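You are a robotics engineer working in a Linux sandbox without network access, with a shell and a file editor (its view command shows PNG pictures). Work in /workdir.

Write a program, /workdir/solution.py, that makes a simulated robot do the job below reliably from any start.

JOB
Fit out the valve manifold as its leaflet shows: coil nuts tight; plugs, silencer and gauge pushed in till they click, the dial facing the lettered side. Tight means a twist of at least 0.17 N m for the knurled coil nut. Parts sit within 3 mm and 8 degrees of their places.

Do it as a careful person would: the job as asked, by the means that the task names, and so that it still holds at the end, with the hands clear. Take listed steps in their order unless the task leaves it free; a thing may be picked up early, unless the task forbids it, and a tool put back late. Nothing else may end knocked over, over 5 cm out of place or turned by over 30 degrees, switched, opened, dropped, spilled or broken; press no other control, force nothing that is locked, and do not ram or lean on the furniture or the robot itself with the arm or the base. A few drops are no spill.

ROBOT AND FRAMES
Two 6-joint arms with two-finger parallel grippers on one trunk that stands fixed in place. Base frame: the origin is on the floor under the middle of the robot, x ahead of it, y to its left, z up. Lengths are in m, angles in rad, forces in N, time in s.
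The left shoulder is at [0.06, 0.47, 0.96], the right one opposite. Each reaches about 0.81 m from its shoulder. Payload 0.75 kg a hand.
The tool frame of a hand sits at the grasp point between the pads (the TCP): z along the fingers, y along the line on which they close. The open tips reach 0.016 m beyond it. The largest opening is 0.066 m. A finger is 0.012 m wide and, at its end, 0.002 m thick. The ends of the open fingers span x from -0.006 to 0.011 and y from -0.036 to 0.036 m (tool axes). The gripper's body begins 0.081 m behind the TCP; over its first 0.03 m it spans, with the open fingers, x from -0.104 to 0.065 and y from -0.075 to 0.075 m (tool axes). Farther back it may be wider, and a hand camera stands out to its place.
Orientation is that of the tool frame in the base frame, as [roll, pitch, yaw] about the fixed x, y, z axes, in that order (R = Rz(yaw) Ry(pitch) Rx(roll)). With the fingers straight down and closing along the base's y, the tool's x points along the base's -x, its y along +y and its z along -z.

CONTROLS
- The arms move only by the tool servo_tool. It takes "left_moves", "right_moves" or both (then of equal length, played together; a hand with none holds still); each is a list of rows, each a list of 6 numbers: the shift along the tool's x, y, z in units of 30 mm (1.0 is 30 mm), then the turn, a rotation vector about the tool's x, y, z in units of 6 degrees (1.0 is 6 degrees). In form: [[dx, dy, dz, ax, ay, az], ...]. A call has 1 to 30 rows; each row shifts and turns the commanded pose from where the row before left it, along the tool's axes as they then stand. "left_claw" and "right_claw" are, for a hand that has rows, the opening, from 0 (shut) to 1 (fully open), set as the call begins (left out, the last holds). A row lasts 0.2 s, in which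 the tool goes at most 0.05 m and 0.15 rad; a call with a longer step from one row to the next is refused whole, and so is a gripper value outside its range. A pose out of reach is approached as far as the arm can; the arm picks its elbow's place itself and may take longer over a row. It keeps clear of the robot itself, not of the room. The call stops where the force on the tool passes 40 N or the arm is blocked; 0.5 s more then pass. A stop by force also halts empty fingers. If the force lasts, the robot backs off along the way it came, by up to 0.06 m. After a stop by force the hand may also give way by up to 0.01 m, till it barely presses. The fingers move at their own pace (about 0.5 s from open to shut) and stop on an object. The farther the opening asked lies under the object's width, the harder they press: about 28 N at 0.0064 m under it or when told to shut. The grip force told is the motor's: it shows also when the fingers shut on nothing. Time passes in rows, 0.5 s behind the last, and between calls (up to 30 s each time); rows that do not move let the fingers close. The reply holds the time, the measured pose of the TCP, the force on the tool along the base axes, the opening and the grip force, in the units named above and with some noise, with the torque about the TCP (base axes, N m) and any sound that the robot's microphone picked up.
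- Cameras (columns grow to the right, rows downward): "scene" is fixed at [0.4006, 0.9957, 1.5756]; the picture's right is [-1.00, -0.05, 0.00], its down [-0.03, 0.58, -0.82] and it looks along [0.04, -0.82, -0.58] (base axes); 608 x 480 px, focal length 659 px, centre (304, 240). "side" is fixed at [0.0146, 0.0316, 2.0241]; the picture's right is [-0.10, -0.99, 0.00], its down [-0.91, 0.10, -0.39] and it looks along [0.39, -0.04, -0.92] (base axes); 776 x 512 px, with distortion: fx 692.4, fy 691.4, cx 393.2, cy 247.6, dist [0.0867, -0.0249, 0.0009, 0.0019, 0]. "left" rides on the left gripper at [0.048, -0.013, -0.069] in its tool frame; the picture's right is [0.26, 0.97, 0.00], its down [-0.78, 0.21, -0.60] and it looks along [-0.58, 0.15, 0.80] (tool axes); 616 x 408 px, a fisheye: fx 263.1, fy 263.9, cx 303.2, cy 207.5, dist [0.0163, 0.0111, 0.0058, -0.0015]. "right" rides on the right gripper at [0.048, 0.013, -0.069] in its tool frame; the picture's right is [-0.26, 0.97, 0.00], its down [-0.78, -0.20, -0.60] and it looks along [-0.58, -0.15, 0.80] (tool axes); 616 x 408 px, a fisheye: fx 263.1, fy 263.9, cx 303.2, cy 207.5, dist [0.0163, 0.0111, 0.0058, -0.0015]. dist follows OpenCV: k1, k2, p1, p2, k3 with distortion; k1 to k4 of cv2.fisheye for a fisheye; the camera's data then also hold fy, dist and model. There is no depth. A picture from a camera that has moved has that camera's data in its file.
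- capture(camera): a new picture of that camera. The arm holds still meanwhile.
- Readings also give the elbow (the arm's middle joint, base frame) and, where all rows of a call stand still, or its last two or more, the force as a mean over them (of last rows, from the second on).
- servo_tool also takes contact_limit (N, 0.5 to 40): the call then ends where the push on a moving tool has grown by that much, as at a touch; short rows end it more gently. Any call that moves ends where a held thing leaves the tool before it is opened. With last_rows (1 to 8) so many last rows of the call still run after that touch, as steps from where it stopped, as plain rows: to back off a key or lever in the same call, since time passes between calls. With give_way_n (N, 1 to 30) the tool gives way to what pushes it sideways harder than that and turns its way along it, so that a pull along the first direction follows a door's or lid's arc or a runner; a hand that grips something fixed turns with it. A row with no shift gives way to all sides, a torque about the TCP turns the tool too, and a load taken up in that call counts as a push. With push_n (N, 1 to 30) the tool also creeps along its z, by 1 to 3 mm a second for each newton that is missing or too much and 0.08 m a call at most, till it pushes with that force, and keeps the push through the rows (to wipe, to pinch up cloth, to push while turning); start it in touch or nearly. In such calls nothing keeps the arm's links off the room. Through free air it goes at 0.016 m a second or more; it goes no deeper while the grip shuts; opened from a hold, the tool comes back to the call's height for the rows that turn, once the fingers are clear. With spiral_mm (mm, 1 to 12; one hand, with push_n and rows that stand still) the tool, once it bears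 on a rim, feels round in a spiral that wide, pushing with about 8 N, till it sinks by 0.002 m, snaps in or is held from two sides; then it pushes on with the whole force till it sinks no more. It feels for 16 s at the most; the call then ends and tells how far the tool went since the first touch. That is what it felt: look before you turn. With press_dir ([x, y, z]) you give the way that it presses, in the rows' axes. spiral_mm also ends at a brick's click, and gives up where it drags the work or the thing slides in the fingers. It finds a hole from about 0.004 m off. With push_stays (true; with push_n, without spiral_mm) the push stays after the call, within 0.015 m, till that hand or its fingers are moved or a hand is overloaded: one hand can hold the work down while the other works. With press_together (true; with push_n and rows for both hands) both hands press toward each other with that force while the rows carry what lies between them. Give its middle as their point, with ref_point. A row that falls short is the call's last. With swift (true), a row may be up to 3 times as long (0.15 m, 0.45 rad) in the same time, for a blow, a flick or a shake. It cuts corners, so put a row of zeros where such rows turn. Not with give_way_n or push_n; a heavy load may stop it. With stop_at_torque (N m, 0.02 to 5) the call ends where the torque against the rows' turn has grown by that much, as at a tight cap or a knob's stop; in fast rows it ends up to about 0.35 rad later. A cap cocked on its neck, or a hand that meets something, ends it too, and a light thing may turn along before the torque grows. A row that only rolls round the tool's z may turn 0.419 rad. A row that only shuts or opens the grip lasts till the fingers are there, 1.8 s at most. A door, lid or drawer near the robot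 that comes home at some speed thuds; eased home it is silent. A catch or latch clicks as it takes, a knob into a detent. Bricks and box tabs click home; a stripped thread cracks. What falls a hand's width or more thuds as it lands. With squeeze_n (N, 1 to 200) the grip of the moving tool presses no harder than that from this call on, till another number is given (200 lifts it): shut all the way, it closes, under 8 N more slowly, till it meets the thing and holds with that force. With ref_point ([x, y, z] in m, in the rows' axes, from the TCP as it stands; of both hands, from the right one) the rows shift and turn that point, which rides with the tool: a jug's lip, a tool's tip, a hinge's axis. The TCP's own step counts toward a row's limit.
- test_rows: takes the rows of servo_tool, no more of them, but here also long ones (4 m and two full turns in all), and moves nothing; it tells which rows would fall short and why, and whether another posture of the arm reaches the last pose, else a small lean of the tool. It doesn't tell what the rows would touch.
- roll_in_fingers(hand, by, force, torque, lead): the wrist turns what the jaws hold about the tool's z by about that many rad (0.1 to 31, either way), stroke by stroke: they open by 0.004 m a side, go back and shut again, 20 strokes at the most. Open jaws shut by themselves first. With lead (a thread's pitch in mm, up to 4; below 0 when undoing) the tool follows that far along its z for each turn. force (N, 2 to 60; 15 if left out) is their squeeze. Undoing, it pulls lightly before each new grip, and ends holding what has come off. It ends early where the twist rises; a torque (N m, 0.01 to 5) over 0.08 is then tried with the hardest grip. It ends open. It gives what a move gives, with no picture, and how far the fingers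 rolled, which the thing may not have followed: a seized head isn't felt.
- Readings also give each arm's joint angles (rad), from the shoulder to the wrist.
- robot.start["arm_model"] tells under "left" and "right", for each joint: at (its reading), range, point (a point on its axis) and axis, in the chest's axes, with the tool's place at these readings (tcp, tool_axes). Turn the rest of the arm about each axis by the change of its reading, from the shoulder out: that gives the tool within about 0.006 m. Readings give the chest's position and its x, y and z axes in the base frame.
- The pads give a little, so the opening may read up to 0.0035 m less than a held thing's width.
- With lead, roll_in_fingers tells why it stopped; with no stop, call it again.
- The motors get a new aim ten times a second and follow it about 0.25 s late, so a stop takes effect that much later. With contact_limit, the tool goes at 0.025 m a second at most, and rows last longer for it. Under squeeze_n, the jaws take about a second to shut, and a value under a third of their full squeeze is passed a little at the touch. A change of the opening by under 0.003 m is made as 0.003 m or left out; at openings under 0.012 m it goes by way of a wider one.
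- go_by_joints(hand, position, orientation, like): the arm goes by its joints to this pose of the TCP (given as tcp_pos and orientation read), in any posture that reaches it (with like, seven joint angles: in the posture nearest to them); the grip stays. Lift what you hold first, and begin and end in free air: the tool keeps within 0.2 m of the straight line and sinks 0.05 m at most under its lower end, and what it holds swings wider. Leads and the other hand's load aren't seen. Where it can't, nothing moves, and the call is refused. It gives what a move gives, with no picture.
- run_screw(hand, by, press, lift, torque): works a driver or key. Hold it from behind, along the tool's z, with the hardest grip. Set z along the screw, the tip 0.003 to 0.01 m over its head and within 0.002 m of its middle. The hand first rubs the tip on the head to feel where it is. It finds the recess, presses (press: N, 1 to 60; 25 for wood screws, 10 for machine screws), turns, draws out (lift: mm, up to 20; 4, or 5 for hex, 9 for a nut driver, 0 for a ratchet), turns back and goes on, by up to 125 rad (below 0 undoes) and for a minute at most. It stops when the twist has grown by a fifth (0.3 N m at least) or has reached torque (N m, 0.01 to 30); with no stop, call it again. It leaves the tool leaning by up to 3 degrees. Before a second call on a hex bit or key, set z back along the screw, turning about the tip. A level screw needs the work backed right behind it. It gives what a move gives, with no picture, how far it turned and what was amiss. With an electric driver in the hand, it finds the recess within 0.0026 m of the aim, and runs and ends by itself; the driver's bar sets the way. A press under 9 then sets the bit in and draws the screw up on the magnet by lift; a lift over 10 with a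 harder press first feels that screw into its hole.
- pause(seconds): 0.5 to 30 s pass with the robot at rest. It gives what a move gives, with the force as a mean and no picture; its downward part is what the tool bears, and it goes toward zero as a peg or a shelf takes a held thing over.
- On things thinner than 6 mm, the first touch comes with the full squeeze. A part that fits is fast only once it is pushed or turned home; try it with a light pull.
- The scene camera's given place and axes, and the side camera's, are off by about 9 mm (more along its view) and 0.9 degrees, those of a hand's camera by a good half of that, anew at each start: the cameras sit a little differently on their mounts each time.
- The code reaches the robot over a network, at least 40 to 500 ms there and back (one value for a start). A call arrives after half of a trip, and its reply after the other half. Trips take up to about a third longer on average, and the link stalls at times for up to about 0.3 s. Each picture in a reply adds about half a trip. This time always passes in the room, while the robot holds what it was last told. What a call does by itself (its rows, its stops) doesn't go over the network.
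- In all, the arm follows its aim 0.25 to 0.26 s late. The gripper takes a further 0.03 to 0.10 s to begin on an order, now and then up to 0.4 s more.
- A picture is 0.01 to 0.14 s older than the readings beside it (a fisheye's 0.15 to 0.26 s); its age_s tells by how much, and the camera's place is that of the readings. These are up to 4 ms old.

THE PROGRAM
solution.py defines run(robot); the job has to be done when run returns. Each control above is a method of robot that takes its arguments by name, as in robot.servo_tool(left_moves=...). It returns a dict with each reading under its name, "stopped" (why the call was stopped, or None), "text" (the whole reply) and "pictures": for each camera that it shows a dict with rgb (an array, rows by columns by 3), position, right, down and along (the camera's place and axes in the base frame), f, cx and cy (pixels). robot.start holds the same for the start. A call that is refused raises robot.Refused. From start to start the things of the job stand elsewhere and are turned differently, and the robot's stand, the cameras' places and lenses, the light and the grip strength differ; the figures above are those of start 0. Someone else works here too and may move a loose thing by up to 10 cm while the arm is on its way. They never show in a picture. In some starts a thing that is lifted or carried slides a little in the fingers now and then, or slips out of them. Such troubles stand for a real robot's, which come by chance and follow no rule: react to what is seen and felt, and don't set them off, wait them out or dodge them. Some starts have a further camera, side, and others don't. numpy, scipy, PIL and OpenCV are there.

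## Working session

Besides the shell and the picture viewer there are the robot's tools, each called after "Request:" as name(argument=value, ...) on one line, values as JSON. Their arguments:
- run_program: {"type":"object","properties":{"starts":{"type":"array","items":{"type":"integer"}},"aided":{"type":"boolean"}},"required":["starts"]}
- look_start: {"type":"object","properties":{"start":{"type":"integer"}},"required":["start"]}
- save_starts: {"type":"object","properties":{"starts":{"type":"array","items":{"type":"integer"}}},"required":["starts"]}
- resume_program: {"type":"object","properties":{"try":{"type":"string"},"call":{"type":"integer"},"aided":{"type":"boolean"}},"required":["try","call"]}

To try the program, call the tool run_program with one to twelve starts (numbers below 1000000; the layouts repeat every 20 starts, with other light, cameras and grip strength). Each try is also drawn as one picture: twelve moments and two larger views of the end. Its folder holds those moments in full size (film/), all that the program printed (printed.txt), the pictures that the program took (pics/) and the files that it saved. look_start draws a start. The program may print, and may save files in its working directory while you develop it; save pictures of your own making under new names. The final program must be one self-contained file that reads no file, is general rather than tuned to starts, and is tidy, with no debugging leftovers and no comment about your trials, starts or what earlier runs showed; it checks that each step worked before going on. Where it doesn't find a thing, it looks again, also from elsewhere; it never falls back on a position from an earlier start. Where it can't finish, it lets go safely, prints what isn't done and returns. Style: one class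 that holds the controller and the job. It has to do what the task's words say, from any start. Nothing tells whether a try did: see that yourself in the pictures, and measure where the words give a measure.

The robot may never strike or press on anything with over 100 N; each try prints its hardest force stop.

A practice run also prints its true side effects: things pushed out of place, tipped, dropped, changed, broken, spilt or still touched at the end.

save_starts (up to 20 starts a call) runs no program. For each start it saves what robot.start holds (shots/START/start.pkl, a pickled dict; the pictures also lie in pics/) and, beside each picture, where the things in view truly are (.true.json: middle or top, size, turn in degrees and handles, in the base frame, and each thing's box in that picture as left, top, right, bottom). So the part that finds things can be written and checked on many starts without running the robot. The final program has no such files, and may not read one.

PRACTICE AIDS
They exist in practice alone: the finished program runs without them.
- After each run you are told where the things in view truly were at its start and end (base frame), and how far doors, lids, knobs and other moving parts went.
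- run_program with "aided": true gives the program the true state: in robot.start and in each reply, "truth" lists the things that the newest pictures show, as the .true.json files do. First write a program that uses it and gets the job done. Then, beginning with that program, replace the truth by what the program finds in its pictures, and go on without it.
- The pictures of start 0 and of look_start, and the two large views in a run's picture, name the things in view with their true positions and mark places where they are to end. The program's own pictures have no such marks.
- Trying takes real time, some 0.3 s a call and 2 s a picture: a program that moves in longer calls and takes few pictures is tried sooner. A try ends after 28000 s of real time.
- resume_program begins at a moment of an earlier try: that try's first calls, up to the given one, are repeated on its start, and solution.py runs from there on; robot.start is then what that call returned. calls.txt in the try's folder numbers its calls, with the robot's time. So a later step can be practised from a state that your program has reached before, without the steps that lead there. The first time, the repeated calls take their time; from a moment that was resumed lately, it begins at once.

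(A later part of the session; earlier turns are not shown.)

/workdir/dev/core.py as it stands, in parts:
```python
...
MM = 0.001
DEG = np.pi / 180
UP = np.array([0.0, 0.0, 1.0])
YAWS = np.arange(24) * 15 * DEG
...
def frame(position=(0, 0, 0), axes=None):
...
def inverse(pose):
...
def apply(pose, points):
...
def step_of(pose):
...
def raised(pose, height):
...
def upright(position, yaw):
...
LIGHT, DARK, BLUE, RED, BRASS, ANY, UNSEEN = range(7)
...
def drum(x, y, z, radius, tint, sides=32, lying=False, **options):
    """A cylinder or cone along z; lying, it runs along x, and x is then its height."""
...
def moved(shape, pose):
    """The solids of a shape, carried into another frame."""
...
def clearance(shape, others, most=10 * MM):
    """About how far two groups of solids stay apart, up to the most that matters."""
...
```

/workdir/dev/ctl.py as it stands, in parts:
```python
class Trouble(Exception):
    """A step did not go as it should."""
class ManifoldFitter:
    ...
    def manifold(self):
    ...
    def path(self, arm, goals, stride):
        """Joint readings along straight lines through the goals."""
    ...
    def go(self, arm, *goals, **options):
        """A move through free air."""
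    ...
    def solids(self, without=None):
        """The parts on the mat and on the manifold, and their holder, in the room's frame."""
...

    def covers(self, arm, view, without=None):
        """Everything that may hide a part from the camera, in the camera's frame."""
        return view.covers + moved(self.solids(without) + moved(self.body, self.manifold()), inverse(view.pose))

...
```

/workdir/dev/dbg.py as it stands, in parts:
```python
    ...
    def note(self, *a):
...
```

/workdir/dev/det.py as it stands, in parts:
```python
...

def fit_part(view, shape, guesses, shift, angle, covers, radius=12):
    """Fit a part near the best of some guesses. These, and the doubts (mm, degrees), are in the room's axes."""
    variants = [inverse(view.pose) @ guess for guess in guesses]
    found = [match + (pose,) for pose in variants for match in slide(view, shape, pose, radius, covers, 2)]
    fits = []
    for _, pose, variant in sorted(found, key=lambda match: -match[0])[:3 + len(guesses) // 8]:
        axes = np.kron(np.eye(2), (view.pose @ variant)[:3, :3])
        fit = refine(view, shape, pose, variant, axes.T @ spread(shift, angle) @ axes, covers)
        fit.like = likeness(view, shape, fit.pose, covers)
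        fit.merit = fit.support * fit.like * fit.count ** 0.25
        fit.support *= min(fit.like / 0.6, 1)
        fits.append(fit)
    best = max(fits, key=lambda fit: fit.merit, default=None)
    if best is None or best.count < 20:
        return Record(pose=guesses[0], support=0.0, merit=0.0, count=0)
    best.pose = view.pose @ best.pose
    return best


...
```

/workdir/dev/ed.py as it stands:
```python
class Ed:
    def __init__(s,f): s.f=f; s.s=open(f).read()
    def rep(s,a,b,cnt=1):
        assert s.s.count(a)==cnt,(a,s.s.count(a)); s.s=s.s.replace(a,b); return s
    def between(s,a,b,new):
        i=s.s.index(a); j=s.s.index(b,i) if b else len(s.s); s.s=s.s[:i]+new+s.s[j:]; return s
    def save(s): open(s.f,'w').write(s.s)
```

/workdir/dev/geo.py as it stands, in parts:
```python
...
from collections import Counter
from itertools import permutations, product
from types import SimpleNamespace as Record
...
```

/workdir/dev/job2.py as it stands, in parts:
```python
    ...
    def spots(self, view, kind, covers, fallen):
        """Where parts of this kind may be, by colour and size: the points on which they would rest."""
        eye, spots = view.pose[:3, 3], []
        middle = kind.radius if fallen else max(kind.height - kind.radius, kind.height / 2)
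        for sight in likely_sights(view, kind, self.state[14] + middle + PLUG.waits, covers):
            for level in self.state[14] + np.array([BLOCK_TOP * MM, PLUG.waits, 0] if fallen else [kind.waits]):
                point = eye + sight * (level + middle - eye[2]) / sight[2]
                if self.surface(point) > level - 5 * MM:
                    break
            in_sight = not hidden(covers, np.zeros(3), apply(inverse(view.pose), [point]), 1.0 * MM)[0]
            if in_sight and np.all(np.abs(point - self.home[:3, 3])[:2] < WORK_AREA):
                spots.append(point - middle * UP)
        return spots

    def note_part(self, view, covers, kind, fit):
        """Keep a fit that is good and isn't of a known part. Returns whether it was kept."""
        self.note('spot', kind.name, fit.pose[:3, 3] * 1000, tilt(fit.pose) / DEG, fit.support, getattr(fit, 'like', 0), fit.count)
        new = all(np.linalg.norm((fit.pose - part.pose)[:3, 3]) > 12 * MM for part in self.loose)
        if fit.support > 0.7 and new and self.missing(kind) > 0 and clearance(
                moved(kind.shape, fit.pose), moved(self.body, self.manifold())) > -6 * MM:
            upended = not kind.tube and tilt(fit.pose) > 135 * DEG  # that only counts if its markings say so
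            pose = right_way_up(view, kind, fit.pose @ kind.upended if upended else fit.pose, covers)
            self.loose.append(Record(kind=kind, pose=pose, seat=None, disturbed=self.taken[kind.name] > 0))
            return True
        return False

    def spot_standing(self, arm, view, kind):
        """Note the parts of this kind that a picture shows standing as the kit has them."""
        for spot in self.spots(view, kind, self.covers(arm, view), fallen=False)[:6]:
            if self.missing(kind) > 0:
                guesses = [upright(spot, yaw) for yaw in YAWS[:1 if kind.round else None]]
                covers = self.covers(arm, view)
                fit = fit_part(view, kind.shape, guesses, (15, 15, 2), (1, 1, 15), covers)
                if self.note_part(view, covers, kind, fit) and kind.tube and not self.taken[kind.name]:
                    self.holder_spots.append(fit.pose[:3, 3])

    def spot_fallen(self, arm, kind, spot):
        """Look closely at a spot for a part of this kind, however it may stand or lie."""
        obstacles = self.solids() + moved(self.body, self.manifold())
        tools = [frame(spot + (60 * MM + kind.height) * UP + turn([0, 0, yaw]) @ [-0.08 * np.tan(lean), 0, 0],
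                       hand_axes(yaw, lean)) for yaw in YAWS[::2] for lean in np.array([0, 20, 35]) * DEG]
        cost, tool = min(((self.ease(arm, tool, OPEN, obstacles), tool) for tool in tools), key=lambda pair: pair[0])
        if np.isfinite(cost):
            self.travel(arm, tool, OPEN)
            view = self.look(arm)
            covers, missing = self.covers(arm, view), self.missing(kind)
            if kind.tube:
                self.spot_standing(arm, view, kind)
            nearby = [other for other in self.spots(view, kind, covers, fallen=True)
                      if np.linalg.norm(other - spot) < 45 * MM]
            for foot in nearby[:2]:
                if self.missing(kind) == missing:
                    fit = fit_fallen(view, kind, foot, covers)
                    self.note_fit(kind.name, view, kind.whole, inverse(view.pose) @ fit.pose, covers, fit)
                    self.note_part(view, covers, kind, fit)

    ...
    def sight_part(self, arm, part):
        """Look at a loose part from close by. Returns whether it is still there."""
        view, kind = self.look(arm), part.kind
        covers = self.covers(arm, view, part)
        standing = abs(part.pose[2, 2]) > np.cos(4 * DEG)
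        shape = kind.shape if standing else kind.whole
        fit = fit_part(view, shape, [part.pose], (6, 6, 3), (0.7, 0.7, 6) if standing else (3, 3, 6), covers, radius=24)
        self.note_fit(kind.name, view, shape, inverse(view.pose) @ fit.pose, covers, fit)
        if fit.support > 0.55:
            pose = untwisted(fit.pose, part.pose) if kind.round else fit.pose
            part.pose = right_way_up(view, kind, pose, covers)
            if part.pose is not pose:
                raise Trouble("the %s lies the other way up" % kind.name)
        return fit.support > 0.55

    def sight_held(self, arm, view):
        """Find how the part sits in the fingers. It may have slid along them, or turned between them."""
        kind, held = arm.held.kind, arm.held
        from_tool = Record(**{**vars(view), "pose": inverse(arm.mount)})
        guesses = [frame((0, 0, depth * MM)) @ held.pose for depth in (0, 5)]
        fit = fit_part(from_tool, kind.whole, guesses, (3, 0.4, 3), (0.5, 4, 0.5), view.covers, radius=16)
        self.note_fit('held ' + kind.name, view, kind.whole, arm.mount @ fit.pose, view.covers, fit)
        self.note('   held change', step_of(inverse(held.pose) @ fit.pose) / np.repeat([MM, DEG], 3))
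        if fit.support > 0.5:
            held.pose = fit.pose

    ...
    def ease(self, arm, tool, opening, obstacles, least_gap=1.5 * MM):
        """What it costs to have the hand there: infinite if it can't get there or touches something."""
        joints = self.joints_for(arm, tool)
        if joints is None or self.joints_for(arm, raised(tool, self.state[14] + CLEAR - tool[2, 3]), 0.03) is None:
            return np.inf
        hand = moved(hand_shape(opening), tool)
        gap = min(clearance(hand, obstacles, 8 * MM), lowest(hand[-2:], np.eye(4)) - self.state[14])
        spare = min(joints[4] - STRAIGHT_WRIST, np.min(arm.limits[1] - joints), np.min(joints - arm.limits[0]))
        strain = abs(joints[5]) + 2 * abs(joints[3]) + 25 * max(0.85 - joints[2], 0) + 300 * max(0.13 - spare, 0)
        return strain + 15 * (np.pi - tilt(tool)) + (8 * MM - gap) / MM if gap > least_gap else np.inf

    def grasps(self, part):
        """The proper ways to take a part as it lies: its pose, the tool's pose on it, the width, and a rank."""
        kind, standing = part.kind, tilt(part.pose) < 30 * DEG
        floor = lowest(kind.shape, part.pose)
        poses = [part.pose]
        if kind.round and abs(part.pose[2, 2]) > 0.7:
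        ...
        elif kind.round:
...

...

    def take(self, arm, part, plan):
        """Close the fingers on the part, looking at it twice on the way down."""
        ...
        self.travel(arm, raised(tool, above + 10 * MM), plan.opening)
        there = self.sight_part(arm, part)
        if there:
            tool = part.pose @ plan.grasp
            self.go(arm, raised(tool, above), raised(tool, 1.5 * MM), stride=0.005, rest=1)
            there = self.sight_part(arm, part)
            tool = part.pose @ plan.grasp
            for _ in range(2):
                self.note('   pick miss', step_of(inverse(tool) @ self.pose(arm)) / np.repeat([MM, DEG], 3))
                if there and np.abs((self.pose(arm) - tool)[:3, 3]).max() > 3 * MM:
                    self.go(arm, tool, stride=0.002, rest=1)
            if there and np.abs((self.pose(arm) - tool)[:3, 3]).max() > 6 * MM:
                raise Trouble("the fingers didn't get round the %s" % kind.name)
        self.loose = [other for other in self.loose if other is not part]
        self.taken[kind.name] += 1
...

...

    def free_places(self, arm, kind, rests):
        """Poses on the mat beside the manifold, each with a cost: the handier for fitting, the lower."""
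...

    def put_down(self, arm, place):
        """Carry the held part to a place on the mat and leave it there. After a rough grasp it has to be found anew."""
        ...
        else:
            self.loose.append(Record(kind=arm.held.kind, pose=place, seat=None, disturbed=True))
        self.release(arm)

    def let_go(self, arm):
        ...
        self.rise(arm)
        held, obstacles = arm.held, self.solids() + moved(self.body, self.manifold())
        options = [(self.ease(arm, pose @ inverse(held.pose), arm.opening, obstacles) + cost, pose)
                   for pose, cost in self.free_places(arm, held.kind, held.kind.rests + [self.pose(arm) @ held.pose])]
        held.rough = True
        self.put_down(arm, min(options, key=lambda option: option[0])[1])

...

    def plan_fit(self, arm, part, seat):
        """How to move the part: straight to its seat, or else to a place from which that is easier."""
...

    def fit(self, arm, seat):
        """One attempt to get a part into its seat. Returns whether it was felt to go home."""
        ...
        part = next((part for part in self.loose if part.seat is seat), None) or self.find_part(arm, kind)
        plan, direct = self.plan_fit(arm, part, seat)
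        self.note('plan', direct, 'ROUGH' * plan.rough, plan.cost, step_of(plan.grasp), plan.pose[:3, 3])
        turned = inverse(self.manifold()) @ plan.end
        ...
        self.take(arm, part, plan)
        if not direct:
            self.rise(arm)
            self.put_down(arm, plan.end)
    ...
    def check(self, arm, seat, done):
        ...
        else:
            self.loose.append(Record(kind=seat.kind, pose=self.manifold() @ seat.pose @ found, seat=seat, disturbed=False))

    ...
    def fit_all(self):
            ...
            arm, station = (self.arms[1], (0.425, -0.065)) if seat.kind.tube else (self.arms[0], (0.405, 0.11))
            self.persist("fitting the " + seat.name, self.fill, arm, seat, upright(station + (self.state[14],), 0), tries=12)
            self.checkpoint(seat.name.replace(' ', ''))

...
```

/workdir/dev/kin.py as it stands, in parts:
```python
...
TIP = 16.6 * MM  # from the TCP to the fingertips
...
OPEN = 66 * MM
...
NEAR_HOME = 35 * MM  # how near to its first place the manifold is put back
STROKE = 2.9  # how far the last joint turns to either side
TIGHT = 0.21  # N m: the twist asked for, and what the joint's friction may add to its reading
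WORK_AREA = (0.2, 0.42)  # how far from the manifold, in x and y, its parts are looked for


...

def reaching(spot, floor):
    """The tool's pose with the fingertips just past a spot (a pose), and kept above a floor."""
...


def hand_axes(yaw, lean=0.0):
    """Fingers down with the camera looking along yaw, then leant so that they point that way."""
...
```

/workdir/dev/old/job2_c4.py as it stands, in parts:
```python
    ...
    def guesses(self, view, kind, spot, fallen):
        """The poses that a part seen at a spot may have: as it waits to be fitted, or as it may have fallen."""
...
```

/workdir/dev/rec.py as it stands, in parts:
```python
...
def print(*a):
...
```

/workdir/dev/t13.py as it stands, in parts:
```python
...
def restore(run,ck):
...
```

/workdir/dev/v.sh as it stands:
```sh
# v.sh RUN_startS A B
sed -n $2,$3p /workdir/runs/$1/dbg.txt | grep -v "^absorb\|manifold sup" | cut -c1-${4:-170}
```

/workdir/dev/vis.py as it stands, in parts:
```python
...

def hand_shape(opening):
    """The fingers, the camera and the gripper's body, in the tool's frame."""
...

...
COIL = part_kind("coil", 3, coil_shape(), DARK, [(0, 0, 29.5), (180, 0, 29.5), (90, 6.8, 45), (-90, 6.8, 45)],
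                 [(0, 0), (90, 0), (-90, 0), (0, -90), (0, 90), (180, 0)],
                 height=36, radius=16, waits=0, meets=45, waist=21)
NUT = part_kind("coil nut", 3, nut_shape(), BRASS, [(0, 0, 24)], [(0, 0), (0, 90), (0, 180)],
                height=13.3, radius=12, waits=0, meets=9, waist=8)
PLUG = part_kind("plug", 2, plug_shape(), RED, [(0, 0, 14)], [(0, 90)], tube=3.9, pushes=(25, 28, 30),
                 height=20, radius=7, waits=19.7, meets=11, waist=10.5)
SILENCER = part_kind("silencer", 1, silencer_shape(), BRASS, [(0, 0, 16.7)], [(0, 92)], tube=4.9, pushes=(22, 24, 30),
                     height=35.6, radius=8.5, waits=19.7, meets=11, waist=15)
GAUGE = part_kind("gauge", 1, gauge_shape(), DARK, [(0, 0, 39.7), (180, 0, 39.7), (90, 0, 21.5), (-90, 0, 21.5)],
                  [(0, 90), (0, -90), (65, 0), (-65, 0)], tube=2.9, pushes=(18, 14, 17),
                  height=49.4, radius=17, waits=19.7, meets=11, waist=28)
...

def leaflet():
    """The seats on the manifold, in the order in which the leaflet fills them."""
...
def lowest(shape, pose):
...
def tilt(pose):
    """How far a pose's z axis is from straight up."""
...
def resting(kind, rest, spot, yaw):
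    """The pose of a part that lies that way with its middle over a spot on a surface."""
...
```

View /tmp/a.jpg

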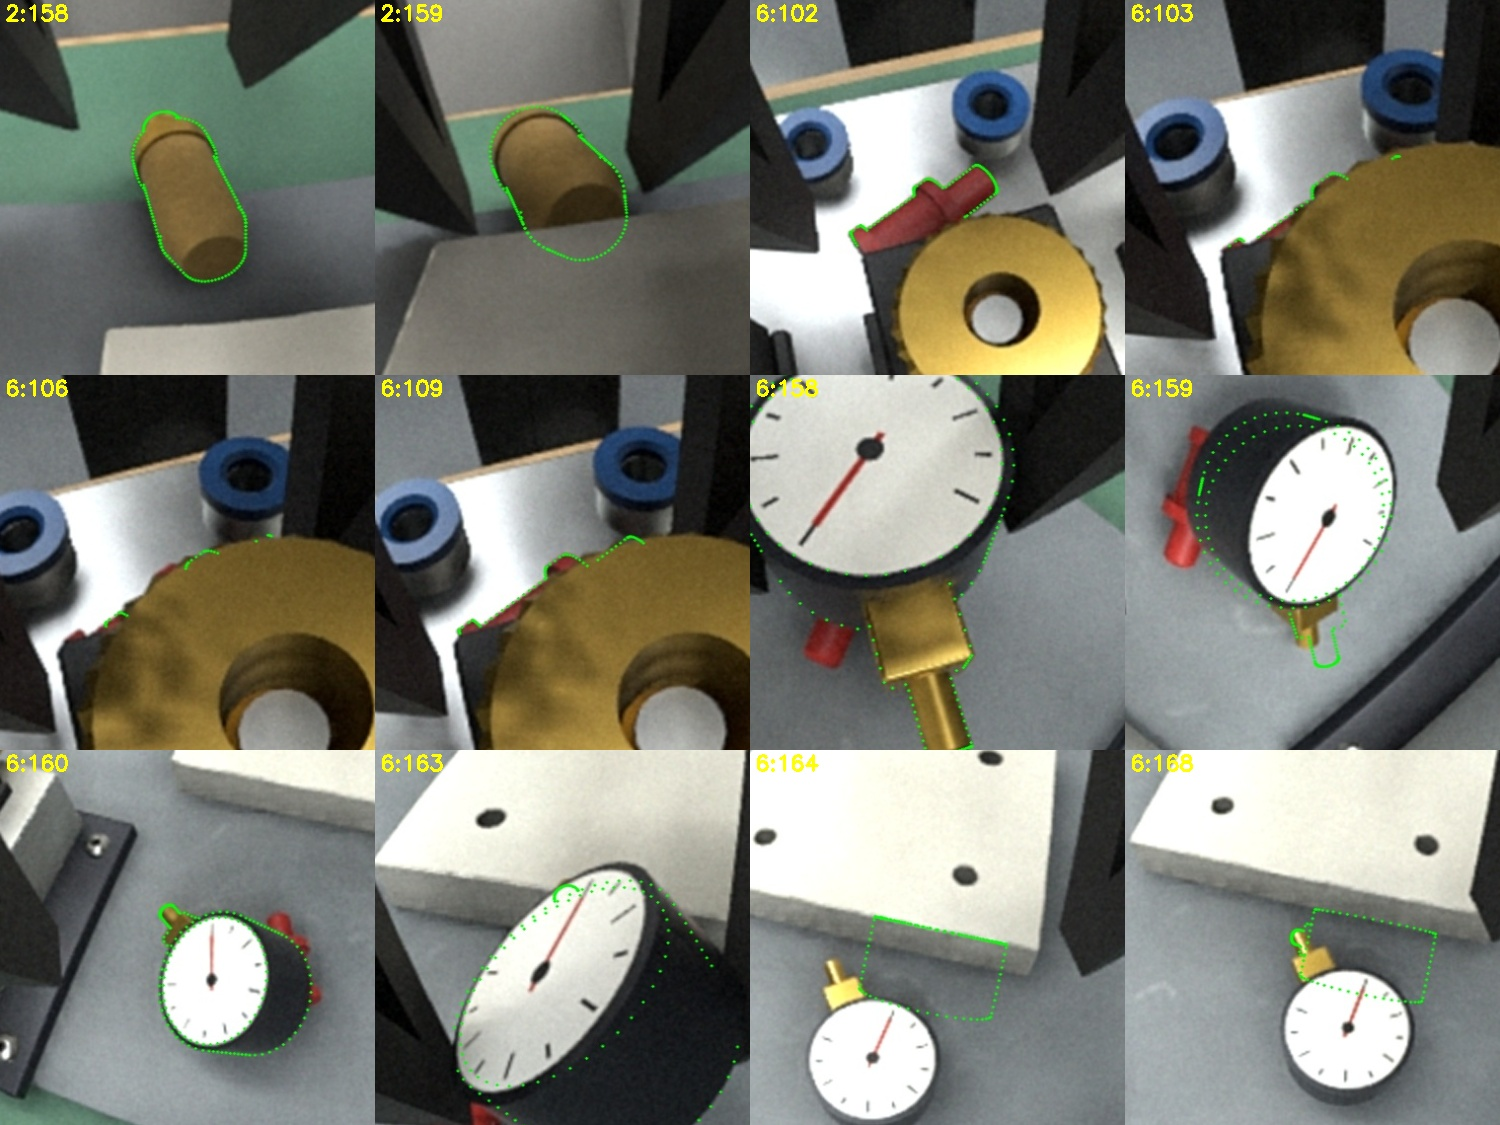

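```bash
cd /workdir/dev; python3 - <<'E'
from ed import Ed
e=Ed('job2.py')
# planning helpers become plain functions
e.between('    def grasps(self, part):','    def take(self','''    def costing(self, arm, part, least_gap=1.5 * MM):
        """The ease of a tool pose and opening while this part is moved, as a function that remembers."""
        obstacles, known = self.obstacles(part), {}

        def ease(tool, opening):
            key = np.rint(1e4 * np.r_[tool.ravel(), opening]).astype(int).tobytes()
            if key not in known:
                known[key] = self.ease(arm, tool, opening, obstacles, least_gap)
            return known[key]
        return ease

''')
e.rep('''        there = self.sight_part(arm, part)
        if there:
            tool = part.pose @ plan.grasp
            self.go(arm, raised(tool, above), raised(tool, 1.5 * MM), stride=0.005, rest=1)
            there = self.sight_part(arm, part)
            tool = part.pose @ plan.grasp
            for _ in range(2):
                self.note('   pick miss', step_of(inverse(tool) @ self.pose(arm)) / np.repeat([MM, DEG], 3))
                if there and np.abs((self.pose(arm) - tool)[:3, 3]).max() > 3 * MM:
                    self.go(arm, tool, stride=0.002, rest=1)
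            if there and np.abs((self.pose(arm) - tool)[:3, 3]).max() > 6 * MM:
                raise Trouble("the fingers didn't get round the %s" % kind.name)
''','''        there, part.examined = self.sight_part(arm, part) or part.examined, False
        if there:
            tool = part.pose @ plan.grasp
            self.go(arm, raised(tool, above), raised(tool, 1.5 * MM), stride=0.005, rest=1)
            self.sight_part(arm, part)
            tool = part.pose @ plan.grasp
            for _ in range(2):
                self.note('   pick miss', step_of(inverse(tool) @ self.pose(arm)) / np.repeat([MM, DEG], 3))
                if np.abs((self.pose(arm) - tool)[:3, 3]).max() > 3 * MM:
                    self.go(arm, tool, stride=0.002, rest=1)
            if np.abs((self.pose(arm) - tool)[:3, 3]).max() > 6 * MM:
                raise Trouble("the fingers didn't get round the %s" % kind.name)
''')
e.between('    def free_places(self','    def put_down(self','''    def free_places(self, arm, kind, rest, obstacles):
        """Poses of a part that rests that way on the clearest spots of the mat, on this arm's side."""
        side = np.sign(arm.points[0, 1])
        spots = [np.r_[self.home[:2, 3] + (x, side * y), self.state[14]] for x, y in FREE_SPOTS]
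        room = [clearance([drum(*spot[:2] / MM, spot[2] / MM + np.array([0, 30]), 5, ANY)], obstacles, 35 * MM)
                for spot in spots]
        spots = [spot for spot, gap in zip(spots, room) if gap > max(room) - 5 * MM][:3]
        spins = (0, np.pi) if kind.round and abs(rest[2, 2]) < 0.7 else (0,)
        return [resting(kind, frame(axes=rest[:3, :3]), spot, yaw) @ upright((0, 0, 0), spin)
                for spot, yaw, spin in product(spots, YAWS[::2], spins)]

''')
e.rep('''            self.loose.append(Record(kind=arm.held.kind, pose=place, seat=None, disturbed=True))''',
      '''            self.loose.append(loose_part(arm.held.kind, place, disturbed=True))''')
e.rep('''            self.loose.append(Record(kind=seat.kind, pose=self.manifold() @ seat.pose @ found, seat=seat, disturbed=False))''',
      '''            self.loose.append(loose_part(seat.kind, self.manifold() @ seat.pose @ found, seat=seat))''')
e.rep('''            self.loose.append(Record(kind=kind, pose=pose, seat=None, disturbed=self.taken[kind.name] > 0))''',
      '''            self.loose.append(loose_part(kind, pose, disturbed=self.taken[kind.name] > 0, examined=examined))''')
e.rep("def note_part(self, view, covers, kind, fit):","def note_part(self, view, covers, kind, fit, examined=False):")
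e.rep("                    self.note_part(view, covers, kind, fit)\n","                    self.note_part(view, covers, kind, fit, examined=True)\n")
e.rep('''        held, obstacles = arm.held, self.solids() + moved(self.body, self.manifold())
        options = [(self.ease(arm, pose @ inverse(held.pose), arm.opening, obstacles) + cost, pose)
                   for pose, cost in self.free_places(arm, held.kind, held.kind.rests + [self.pose(arm) @ held.pose])]
''','''        held, obstacles = arm.held, self.obstacles()
        options = [(self.ease(arm, pose @ inverse(held.pose), arm.opening, obstacles) + 60 * tilt(pose), pose)
                   for rest in held.kind.rests + [self.pose(arm) @ held.pose]
                   for pose in self.free_places(arm, held.kind, rest, obstacles)]
''')
e.between('    def plan_fit(self','    def fit(self','''    def plan_step(self, arm, ease, part, seat, places, spare=14 * MM):
        """The best way to move a part straight to its seat, or else to one of the places; None if there is none."""
        kind, ways = part.kind, list(grasps(part.kind, part.pose))
        ends = [(self.manifold() @ seat.pose @ upright((0, 0, 0), yaw), 0 if kind.round or not yaw else 50)
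                for yaw in YAWS[:None if kind.round or kind.tube and not part.seat else 1]]
        # After a mishap, the camera has to see by a coil's label that it is the right way up.
        safe = [way for way in ways
                if not (kind is COIL and part.disturbed) or (way.grasp @ inverse(arm.mount))[0, 3] < -35 * MM]
        plan = best_move(ease, safe, ends, spare, (8 if kind is NUT else 52) * DEG)
        if plan:
            return Record(direct=True, **vars(plan))
        plan = best_move(ease, ways, places, spare)
        return plan and Record(direct=False, **vars(plan))

    def way_stations(self, arm, ease, part, seat):
        """The free places from which the part can be got to its seat, each with the cost of that."""
        places, obstacles = [], self.obstacles(part)
        for rest in part.kind.rests:
            onward = [place for place in places if tilt(place[0]) < tilt(rest) - 10 * DEG]
            if part.kind.tube or tilt(rest) < tilt(part.pose) + 45 * DEG:
                for pose in self.free_places(arm, part.kind, rest, obstacles):
                    plan = self.plan_step(arm, ease, loose_part(part.kind, pose, disturbed=True), seat, onward)
                    if plan:
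                        places.append((pose, plan.cost + 40))
        return places

    def plan_fit(self, arm, part, seat):
        """How to move the part: straight to its seat, or else to a place from which that is easier."""
        kind, ease = part.kind, self.costing(arm, part)
        plan = self.plan_step(arm, ease, part, seat, [])
        places = [] if plan or part.seat else self.way_stations(arm, ease, part, seat)
        for spare in (14 * MM, 6 * MM):
            plan = plan or self.plan_step(arm, ease, part, seat, places, spare)
        if not plan and not part.seat:
            places = [(pose, 0) for pose in self.free_places(arm, kind, part.pose, self.obstacles(part))]
            ways = rough_grasps(kind, part.pose, np.random.default_rng(self.taken[kind.name]))
            plan = best_move(self.costing(arm, part, least_gap=-1.5 * MM), ways, places, 8 * MM)
            plan = plan and Record(direct=False, **vars(plan))
        if not plan:
            self.loose = [other for other in self.loose if other is not part]
            self.lost_at = part.pose[:3, 3]
            raise Trouble("the %s lies where the hand can't take it" % kind.name)
        return plan

''')
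e.rep("plan, direct = self.plan_fit(arm, part, seat)","plan = self.plan_fit(arm, part, seat)")
e.rep("self.note('plan', direct, 'ROUGH' * plan.rough, plan.cost, step_of(plan.grasp), plan.pose[:3, 3])","self.note('plan', plan.direct, 'ROUGH' * plan.rough, plan.cost, step_of(plan.grasp), plan.pose[:3, 3], round(tilt(plan.pose) / DEG), '->', plan.end[:3, 3], round(tilt(plan.end) / DEG))")
e.rep("        if not direct:\n","        if not plan.direct:\n")
e.rep("obstacles = self.solids() + moved(self.body, self.manifold())\n        tools","obstacles = self.obstacles()\n        tools")
e.rep("(0.7, 0.7, 6) if standing else (3, 3, 6), covers, radius=24)","(0.7, 0.7, 6) if standing else (3, 3, 6), covers,\n                       radius=24, alike=0.25)")
e.rep("(0.5, 4, 0.5), view.covers, radius=16)","(0.5, 4, 0.5), view.covers, radius=16,\n                       alike=0.25)")
e.rep("np.all(np.abs(point - self.home[:3, 3])[:2] < WORK_AREA)","np.all(np.abs((point - self.home[:3, 3])[:2] - WORK_AREA[0]) < WORK_AREA[1])")
e.save()

e=Ed('ctl.py')
e.rep('''    def covers(self, arm, view, without=None):''','''    def obstacles(self, without=None):
        return self.solids(without) + moved(self.body, self.manifold())

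    def covers(self, arm, view, without=None):''')
e.rep("moved(self.solids(without) + moved(self.body, self.manifold()), inverse(view.pose))","moved(self.obstacles(without), inverse(view.pose))")
e.save()

e=Ed('det.py')
e.rep('''def fit_part(view, shape, guesses, shift, angle, covers, radius=12):
    """Fit a part near the best of some guesses. These, and the doubts (mm, degrees), are in the room's axes."""''','''def fit_part(view, shape, guesses, shift, angle, covers, radius=12, alike=0.6):
    """Fit a part near the best of some guesses. These, and the doubts (mm, degrees), are in the room's axes.
    The support is marked down where less than the share `alike` of the part has its own colours."""''')
e.rep("min(fit.like / 0.6, 1)","min(fit.like / alike, 1)").save()

e=Ed('vis.py')
e.rep('''def leaflet():''','''def loose_part(kind, pose, seat=None, disturbed=False, examined=False):
    """A part that isn't fitted yet. It may sit in a seat, no longer stand as the kit had it,
    or just have been seen from close by."""
    return Record(kind=kind, pose=pose, seat=seat, disturbed=disturbed, examined=examined)


def leaflet():''').save()

e=Ed('kin.py')
e.rep("WORK_AREA = (0.2, 0.42)  # how far from the manifold, in x and y, its parts are looked for\n",
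"""# In x and y from the manifold's first place: the middle and the half size of the area in which its parts
# are looked for, and spots on either side where one may be set down.
WORK_AREA = (-0.05, 0.0), (0.23, 0.42)
FREE_SPOTS = [(-0.13, 0.285), (0.02, 0.285), (-0.13, 0.22), (-0.06, 0.285), (0.02, 0.22), (-0.06, 0.22)]
""")
e.between("def reaching(spot, floor):","def hand_axes","")
e.s+='''

# ---------------------------------------------------------------- grasps

def reaching(spot, floor, past=5 * MM):
    """The tool's pose with the fingertips just past a spot (a pose), and kept above a floor."""
    tool = spot @ frame((0, 0, past - TIP))
    corners = apply(tool, [(-6 * MM, 0, TIP), (11 * MM, 0, TIP)])
    return raised(tool, max(floor - corners[:, 2].min(), 0))


def grasps(kind, pose):
    """The proper ways to take a part as it lies: its pose, the tool's pose on it, the width, and a rank."""
    standing, floor, poses = tilt(pose) < 30 * DEG, lowest(kind.shape, pose), [pose]
    if kind.round and abs(pose[2, 2]) > 0.7:
        poses = [pose @ upright((0, 0, 0), yaw) for yaw in YAWS]
    elif kind.round:
        poses = [pose @ upright((0, 0, 0), np.arctan2(pose[2, 1], pose[2, 0]) + yaw) for yaw in (0, np.pi)]
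    for pose, (rank, (yaw, offset, width)) in product(poses, enumerate(kind.grips)):
        for lean in np.arange(-180, 180, 10 if standing else 5) * DEG:
            tool = pose @ frame((offset, 0, kind.waist), hand_axes(yaw, lean))
            if tilt(tool) > 125 * DEG and abs(tool[2, 1]) < 0.4:
                tool = reaching(tool, floor + 3 * MM) if standing else reaching(tool, floor + MM, 7 * MM)
                yield Record(pose=pose, grasp=inverse(pose) @ tool, width=width, rank=rank, rough=False)


def rough_grasps(kind, pose, chance):
    """Ways to get hold of a part from any side and anywhere along it, just to move it elsewhere."""
    points = np.vstack([apply(pose, part.edges[:, :3]) for part in kind.whole])
    for along in (kind.waist, kind.height - 3 * MM, -5 * MM if kind.tube else 3 * MM):
        for yaw, lean in product(YAWS, np.array([0, 15, 30, 42, 50]) * DEG):
            tool = reaching(frame(apply(pose, along * UP), hand_axes(yaw, lean)), points[:, 2].min() + MM)
            x, y, z = apply(inverse(tool), points).T
            between = y[(z < TIP) & (np.abs(x - 3 * MM) < 5 * MM + 0.35 * (TIP - z))]
            if len(between) and 5 * MM < np.ptp(between) < OPEN - 8 * MM:
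                tool = tool @ frame((0, (between.min() + between.max()) / 2, 0))
                rank = (np.ptp(between) + 2 * abs(along - kind.waist)) / (4 * MM) + 3 * chance.random()
                yield Record(pose=pose, grasp=inverse(pose) @ tool, width=np.ptp(between), rank=rank, rough=True)


def best_move(ease, ways, places, spare, most_lean=55 * DEG):
    """The best of the ways to take a part, with so much spare room between the fingers, and to set it at
    one of the places (pose, cost); None if there is none."""
    best = None
    ups, costs = np.reshape([pose[2, :3] for pose, _ in places], (-1, 3)), np.array([cost for _, cost in places])
    for way in sorted(ways, key=lambda way: -tilt(way.pose @ way.grasp)):
        leans = np.arccos(np.clip(-ups @ way.grasp[:3, 2], -1, 1))
        least = np.where(leans < most_lean, costs + LEAN_COST * leans, np.inf)
        start = way.rank + LEAN_COST * (np.pi - tilt(way.pose @ way.grasp))
        for index in np.argsort(least):
            if start + least[index] >= (np.inf if best is None else best.cost - 0.5):
                break
            start = way.rank + ease(way.pose @ way.grasp, way.width + spare)
            if np.isfinite(start):
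                cost = start + costs[index] + ease(places[index][0] @ way.grasp, way.width + 8 * MM)
                if cost < (np.inf if best is None else best.cost):
                    best = Record(cost=cost, end=places[index][0], opening=way.width + spare, **vars(way))
    return best
'''
e.rep("STROKE = 2.9 ","LEAN_COST = 15  # in choosing a grasp, for each rad by which the hand leans\nSTROKE = 2.9 ")
e.save()
Ed('job2.py').rep("strain + 15 * (np.pi - tilt(tool))","strain + LEAN_COST * (np.pi - tilt(tool))").save()
E
sh mk.sh job1.py job2.py xt.py
cat > t17.py <<'E'
from t13 import *
import sys
def show(F,arm,kind,pose,steps=4):
    for k in range(steps):
        F.loose=[q for q in F.loose if not getattr(q,'test',0)]
        part=loose_part(kind,pose,disturbed=True); part.test=1; F.loose.append(part)
        seat=next(s for s in F.seats[len(F.fitted):] if s.kind is kind)
        t=time.time()
        try: plan=F.plan_fit(arm,part,seat)
        except Trouble as e: print('   %.0fs'%(time.time()-t),e); return
        a,b=plan.pose@plan.grasp,plan.end@plan.grasp
        print('   %.0fs'%(time.time()-t),plan.direct,'ROUGH'*plan.rough,'%.0f'%plan.cost,'lean',round(180-tilt(a)/DEG),round(180-tilt(b)/DEG),a[:2,2],b[:2,2],'->',plan.end[:3,3],plan.end[:3,2])
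        if plan.direct: return
        pose=plan.end
cases=[('039_start31','coilnut2',NUT,(.515,.22),2,0),('039_start31','coilnut2',NUT,(.58,.10),1,2),('039_start31','coilnut2',NUT,(.484,.059),0,2),
 ('039_start31','L',COIL,(.53,.056),5,2.6),('039_start31','L',COIL,(.53,.056),1,1),('039_start31','L',COIL,(.53,.056),3,-1),('039_start31','L',COIL,(.53,.056),4,-1),
 ('039_start31','R',PLUG,(.45,-.3),0,1),('039_start31','R',PLUG,(.45,-.3),0,4),('039_start31','pluginportB',SILENCER,(.45,-.3),0,2.5),('039_start31','pluginportB',SILENCER,(.335,-.045),0,2.5),
 ('039_start31','silencerinportR',GAUGE,(.45,-.3),0,2.5),('039_start31','silencerinportR',GAUGE,(.45,-.3),1,.5),('039_start31','silencerinportR',GAUGE,(.45,-.3),2,4.5),('039_start31','silencerinportR',GAUGE,(.537,-.031),0,4.5)]
def one(c):
    import io,contextlib
    run,ck,kind,xy,r,yaw=cases[c]
    F=restore(run,ck); arm=F.arms[bool(kind.tube)]
    if kind is NUT or ck=='silencerinportR': F.loose=[q for q in F.loose if q.kind is not kind]
    if kind.tube and not F.holder_spots: F.holder_spots=[np.array([x,y,F.state[14]+.0197]) for x in (.52,.59) for y in (-.21,-.29)]
    if ck=='L': F.loose=[loose_part(k,upright((x,y,F.state[14]),0)) for k,x,ys in ((COIL,.57,(.19,.26)),(NUT,.49,(.128,.194,.26))) for y in ys]
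    o=io.StringIO()
    with contextlib.redirect_stdout(o):
        print(kind.name,xy,r,yaw); show(F,arm,kind,resting(kind,kind.rests[r],np.r_[xy,F.state[14]],yaw))
    return o.getvalue()
if __name__=='__main__':
    from multiprocessing import Pool
    print(''.join(Pool(8).map(one,[int(a) for a in sys.argv[1:]] or range(len(cases)))))
E
nproc; OMP_NUM_THREADS=1 timeout 560 python3 t17.py
```

```text
2
coil nut (0.515, 0.22) 2 0
   272s False  161 lean 45 45 [-0.35 -0.61] [ 0.71 -0.  ] -> [0.42 0.26 0.76] [1. 0. 0.]
   49s False  84 lean 45 45 [-0.71 -0.  ] [-0.71  0.  ] -> [0.42 0.26 0.75] [0. 0. 1.]
   2s True  4 lean 0 0 [0. 0.] [0. 0.] -> [0.43 0.16 0.82] [0. 0. 1.]
coil nut (0.58, 0.1) 1 2
   155s False  139 lean 20 20 [ 0.14 -0.31] [-0.34 -0.  ] -> [0.42 0.26 0.76] [1. 0. 0.]
   108s False  84 lean 45 45 [-0.71 -0.  ] [-0.71  0.  ] -> [0.42 0.26 0.75] [0. 0. 1.]
   7s True  4 lean 0 0 [0. 0.] [0. 0.] -> [0.43 0.16 0.82] [0. 0. 1.]
coil nut (0.484, 0.059) 0 2
   15s True  32 lean 0 0 [0. 0.] [0. 0.] -> [0.43 0.16 0.82] [0. 0. 1.]
coil (0.53, 0.056) 5 2.6
   190s False  163 lean 15 15 [ 0.22 -0.13] [-0.26 -0.  ] -> [0.42 0.26 0.78] [ 0. -0. -1.]
   112s False  108 lean 45 45 [ 0.71 -0.  ] [-0.71  0.  ] -> [0.44 0.26 0.78] [-1.  0.  0.]
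   0s True  34 lean 50 40 [ 0.77 -0.  ] [ 0.64 -0.01] -> [0.43 0.05 0.79] [0. 0. 1.]
coil (0.53, 0.056) 1 1
   140s False  152 lean 10 10 [ 0.15 -0.09] [0.09 0.15] -> [0.41 0.24 0.76] [0.5  0.87 0.  ]
   101s False  76 lean 45 45 [-0.35 -0.61] [-0.35 -0.61] -> [0.42 0.26 0.75] [0. 0. 1.]
   0s True  4 lean 0 0 [0. 0.] [0. 0.] -> [0.43 0.05 0.79] [0. 0. 1.]
coil (0.53, 0.056) 3 -1
   138s False  127 lean 15 15 [ 0.14 -0.22] [-0.13 -0.22] -> [0.41 0.24 0.76] [0.5  0.87 0.  ]
   100s False  75 lean 45 45 [-0.35 -0.61] [-0.35 -0.61] -> [0.42 0.26 0.75] [0. 0. 1.]
   1s True  5 lean 0 0 [0. 0.] [0. 0.] -> [0.43 0.05 0.79] [0. 0. 1.]
coil (0.53, 0.056) 4 -1
   139s False  84 lean 15 15 [ 0.14 -0.22] [0.13 0.22] -> [0.41 0.24 0.78] [0.5  0.87 0.  ]
   2s True  32 lean 50 40 [-0.38 -0.66] [ 0.64 -0.01] -> [0.43 0.05 0.79] [0. 0. 1.]
plug (0.45, -0.3) 0 1
   55s False  74 lean 0 0 [ 0. -0.] [ 0. -0.] -> [ 0.41 -0.31  0.75] [ 0.87 -0.5   0.  ]
   11s True  33 lean 40 50 [-0.56  0.32] [ 0.68 -0.36] -> [ 0.4  -0.05  0.8 ] [0. 0. 1.]
plug (0.45, -0.3) 0 4
   17s True  36 lean 40 50 [0.42 0.49] [ 0.68 -0.36] -> [ 0.4  -0.05  0.8 ] [0. 0. 1.]
silencer (0.45, -0.3) 0 2.5
   7s True  32 lean 42 50 [ 0.54 -0.4 ] [-0.22  0.73] -> [ 0.4  -0.13  0.8 ] [0. 0. 1.]
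silencer (0.335, -0.045) 0 2.5
   11s True  31 lean 42 50 [ 0.54 -0.4 ] [-0.22  0.73] -> [ 0.4  -0.13  0.8 ] [0. 0. 1.]
gauge (0.45, -0.3) 0 2.5
   3s True  33 lean 40 50 [ 0.51 -0.38] [0.77 0.02] -> [0.4 0.  0.8] [0. 0. 1.]
gauge (0.45, -0.3) 1 0.5
   187s False  122 lean 0 0 [-0. -0.] [0. 0.] -> [ 0.41 -0.29  0.76] [ 0.5  -0.87  0.  ]
   9s True  80 lean 40 50 [-0.32  0.56] [ 0.75 -0.18] -> [0.4 0.  0.8] [0. 0. 1.]
gauge (0.45, -0.3) 2 4.5
   40s True  74 lean 15 50 [ 0.25 -0.05] [ 0.75 -0.18] -> [0.4 0.  0.8] [0. 0. 1.]
gauge (0.537, -0.031) 0 4.5
   190s the gauge lies where the hand can't take it
```

```bash
cd /workdir/dev; cat > /tmp/p.py <<'E'
import sys; sys.path.insert(0,'/workdir/dev')
import t17,cProfile,pstats
cProfile.run('print(t17.one(0))','/tmp/prof')
pstats.Stats('/tmp/prof').sort_stats('cumtime').print_stats(22)
E
OMP_NUM_THREADS=1 python3 /tmp/p.py | cut -c1-150
```

```text
coil nut (0.515, 0.22) 2 0
   113s False  161 lean 45 45 [-0.35 -0.61] [ 0.71 -0.  ] -> [0.42 0.26 0.76] [1. 0. 0.]
   45s False  84 lean 45 45 [-0.71 -0.  ] [-0.71  0.  ] -> [0.42 0.26 0.75] [0. 0. 1.]
   4s True  4 lean 0 0 [0. 0.] [0. 0.] -> [0.43 0.16 0.82] [0. 0. 1.]

Fri Dec 25 04:05:43 2026    /tmp/prof

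         117424478 function calls (117416870 primitive calls) in 162.952 seconds

   Ordered by: cumulative time
   List reduced from 345 to 22 due to restriction <22>

   ncalls  tottime  percall  cumtime  percall filename:lineno(function)
        1    0.000    0.000  162.952  162.952 {built-in method builtins.exec}
        1    0.000    0.000  162.952  162.952 <string>:1(<module>)
        1    0.000    0.000  162.951  162.951 /workdir/dev/t17.py:19(one)
        1    0.001    0.001  162.258  162.258 /workdir/dev/t17.py:3(show)
        3    0.001    0.000  162.256   54.085 <string>:1674(plan_fit)
      257    0.118    0.000  161.142    0.627 <string>:1648(plan_step)
        2    0.019    0.009  146.701   73.350 <string>:1662(way_stations)
      441    2.073    0.005  140.815    0.319 <string>:794(best_move)
   123710    0.598    0.000  136.202    0.001 <string>:1416(ease)
     1870    0.068    0.000  133.479    0.071 <string>:1401(ease)
     7560   11.589    0.002   89.832    0.012 <string>:142(solid)
     1245    0.017    0.000   88.633    0.071 <string>:391(hand_shape)
     1245    0.189    0.000   67.884    0.055 <string>:376(finger_shape)
     3123    0.132    0.000   38.773    0.012 <string>:890(joints_for)
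     3125    1.532    0.000   35.727    0.011 <string>:712(solve)
    42195    5.774    0.000   26.676    0.001 <string>:700(forward)
   568518    0.979    0.000   21.850    0.000 <string>:19(turn)
     2508    0.050    0.000   20.875    0.008 <string>:166(box)
   568518   20.092    0.000   20.092    0.000 {Rodrigues}
    44813    1.232    0.000   19.492    0.000 <string>:765(grasps)
  1519748    6.246    0.000   19.241    0.000 <string>:52(unit)
```

```bash
cd /workdir/dev; python3 - <<'E'
from ed import Ed
Ed('geo.py').rep("from itertools import","from functools import lru_cache\nfrom itertools import").save()
Ed('vis.py').rep("def hand_shape(opening):","@lru_cache(maxsize=None)\ndef hand_shape(opening):").save()
Ed('job2.py').rep("moved(hand_shape(opening), tool)","moved(hand_shape(round(opening, 3)), tool)").rep("tries=12","tries=16").save()
E
sh mk.sh job1.py job2.py xt.py; sed -i 's/Pool(8)/Pool(2)/' t17.py; OMP_NUM_THREADS=1 python3 t17.py 0 3 7 12;  cd /workdir; F='servo\|SEATED\|seated\|pick miss\|held change\| at \[\| line \[\|^spot'; sh dev/v.sh 039_start23 715 730 130 | grep -v "$F"; sh dev/v.sh 039_start6 347 368 130 | grep -v "$F"; sh dev/v.sh 039_start58 702 792 130 | grep -v "SEATED\|seated\|^spot\|claw=1.00"
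```

```text
coil nut (0.515, 0.22) 2 0
   49s False  161 lean 45 45 [-0.35 -0.61] [ 0.71 -0.  ] -> [0.42 0.26 0.76] [1. 0. 0.]
   21s False  84 lean 45 45 [-0.71 -0.  ] [-0.71  0.  ] -> [0.42 0.26 0.75] [0. 0. 1.]
   1s True  4 lean 0 0 [0. 0.] [0. 0.] -> [0.43 0.16 0.82] [0. 0. 1.]
coil (0.53, 0.056) 5 2.6
   22s False  163 lean 15 15 [ 0.22 -0.13] [-0.26 -0.  ] -> [0.42 0.26 0.78] [ 0. -0. -1.]
   19s False  108 lean 45 45 [ 0.71 -0.  ] [-0.71  0.  ] -> [0.44 0.26 0.78] [-1.  0.  0.]
   0s True  34 lean 50 40 [ 0.77 -0.  ] [ 0.64 -0.01] -> [0.43 0.05 0.79] [0. 0. 1.]
plug (0.45, -0.3) 0 1
   6s False  74 lean 0 0 [ 0. -0.] [ 0. -0.] -> [ 0.41 -0.31  0.75] [ 0.87 -0.5   0.  ]
   2s True  33 lean 40 50 [-0.56  0.32] [ 0.68 -0.36] -> [ 0.4  -0.05  0.8 ] [0. 0. 1.]
gauge (0.45, -0.3) 1 0.5
   25s False  122 lean 0 0 [-0. -0.] [0. 0.] -> [ 0.41 -0.29  0.76] [ 0.5  -0.87  0.  ]
   2s True  80 lean 40 50 [-0.32  0.56] [ 0.75 -0.18] -> [0.4 0.  0.8] [0. 0. 1.]

CHECKPOINT coilnut2 call 436 clock 8388
fitting the coil nut 3: the coil nut lies where the hand can't take it
fit118 coil nut sup 0.82 0.92 190 [ 491.99 -110.42  760.26] [-112.4   135.92   -6.58]
fitting the coil nut 3: the coil nut lies where the hand can't take it
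fitting the coil nut 1: the coil nut slipped out of the fingers
fit066 coil nut sup 0.87 1.0 114 [475.38  71.72 746.67] [-1.22  1.07  1.49]
fitting the coil nut 1: the coil nut lies where the hand can't take it
fitting the plug in port B: the plug slipped out of the fingers
fit094 plug sup 0.95 1.0 155 [ 443.95 -175.56  756.25] [ 67.53  78.49 -59.6 ]
plan True  41.3 [ 0.01  0.    0.02 -0.   -2.27  0.  ] [ 0.44 -0.18  0.76]
 #398[891] r servo 26 claw=0.42 p [ 446.6 -192.2  799.3] F [-8 -4  4] w 28.0 g 0 Tz 0.18 
fit095 plug sup 0.9 0.99 121 [ 442.1  -177.04  757.06] [ 81.55 -69.43  72.17]
 #400[894] r servo 9  p [ 444.9 -193.9  768.7] F [-7 -3  4] w 28.0 g 0 Tz 0.22 
fit096 plug sup 0.89 0.98 92 [ 441.89 -177.83  757.32] [ 83.6  -70.37  71.46]
   pick miss [-3.32 -0.24  0.97  0.47  1.87  0.14]
   pick miss [-3.32 -0.24  0.97  0.47  1.87  0.14]
 #402[897] r servo 4 claw=0.00 p [ 445.  -193.4  769.1] F [-6 -3  5] w 13.7 g 33 Tz 0.25 
 #403[899] r servo 5  p [ 444.7 -194.   813.3] F [10  3 -6] w 13.7 g 33 Tz -0.20 
 #404[904] r servo 24  p [382.  -86.6 862.4] F [1 2 3] w 13.7 g 33 Tz -0.21 
fit097 held plug sup 0.73 0.98 66 [397.02 -89.95 846.91] [ -0.89  -0.4  166.67]
   held change [-1.25  0.06 -1.73 -0.14  0.48 -0.  ]
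   line [ 1.49 -1.77 48.54]
 #406[908] r servo 8  p [382.  -84.3 838.2] F [-4 -8  4] w 13.7 g 33 Tz -0.21 
   at [ 1.11  0.68 24.06]
fit099 held plug sup 0.72 0.98 65 [397.47 -87.73 821.79] [ -0.3   -0.17 166.65]
   held change [-0.56 -0.17 -0.79 -0.03  0.04  0.  ]
   line [ 1.83  1.13 23.27]
 #408[910] r servo 3  p [381.5 -84.7 834.5] F [1 1 2] w 13.7 g 33 Tz 0.21 
   at [ 1.02  0.84 19.45]
 #409[912] r servo 5  p [380.8 -85.5 826.2] F [-2 -2  8] w 13.7 g 33 Tz -0.17 
   at [ 0.4   0.08 11.11]
 #410[923] r servo 10 push_n=5.00 spiral_mm=3.50 p [374.5 -91.7 816.8] F [-2 -7 -1] w 0.0 g 26 Tz 0.19 stopped in row 10 (right ha
fitting the plug in port B: the plug slipped out of the fingers
 #411[924] r servo 2 claw=0.24 p [374.3 -91.8 817.3] F [-2 -5  0] w 16.0 g 0 Tz 0.10 
 #412[926] r servo 5  p [375.3 -89.6 866.4] F [ 0 -1 -6] w 16.0 g 0 Tz 0.19 
fit107 plug sup 0.91 0.99 144 [ 414.04 -100.44  791.66] [-34.31  87.72  31.5 ]
plan False ROUGH 124.16 [-0.01  0.   -0.   -1.75  0.65 -1.82] [ 0.41 -0.1   0.79]
 #422[966] r servo 24 claw=0.49 p [409.8 -97.7 835.1] F [2 2 4] w 31.9 g 0 Tz -0.04 
fit108 plug sup 0.87 0.98 131 [ 411.13 -101.28  790.98] [-32.28  83.94  31.89]
 #424[969] r servo 8  p [407.9 -99.2 803.9] F [2 2 6] w 31.9 g 0 Tz -0.01 
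fit109 plug sup 0.83 0.99 146 [ 411.66 -101.02  793.06] [-29.98  81.18  31.39]
   pick miss [ 0.91 -0.83  0.89 -2.02 -2.32 -1.26]
   pick miss [ 0.91 -0.83  0.89 -2.02 -2.32 -1.26]
 #426[971] r servo 4 claw=0.00 p [408.6 -94.8 804.1] F [1 3 3] w 14.6 g 33 Tz -0.23 
 #427[973] r servo 5  p [408.  -98.2 846.7] F [-1 -1 -5] w 14.3 g 32 Tz -0.03 
 #428[980] r servo 30  p [ 440.9 -227.8  887.6] F [-4 -2 -1] w 0.0 g 26 Tz 0.01 stopped in row 27 (right hand): the held thing lef
fitting the plug in port B: the plug slipped out of the fingers
```

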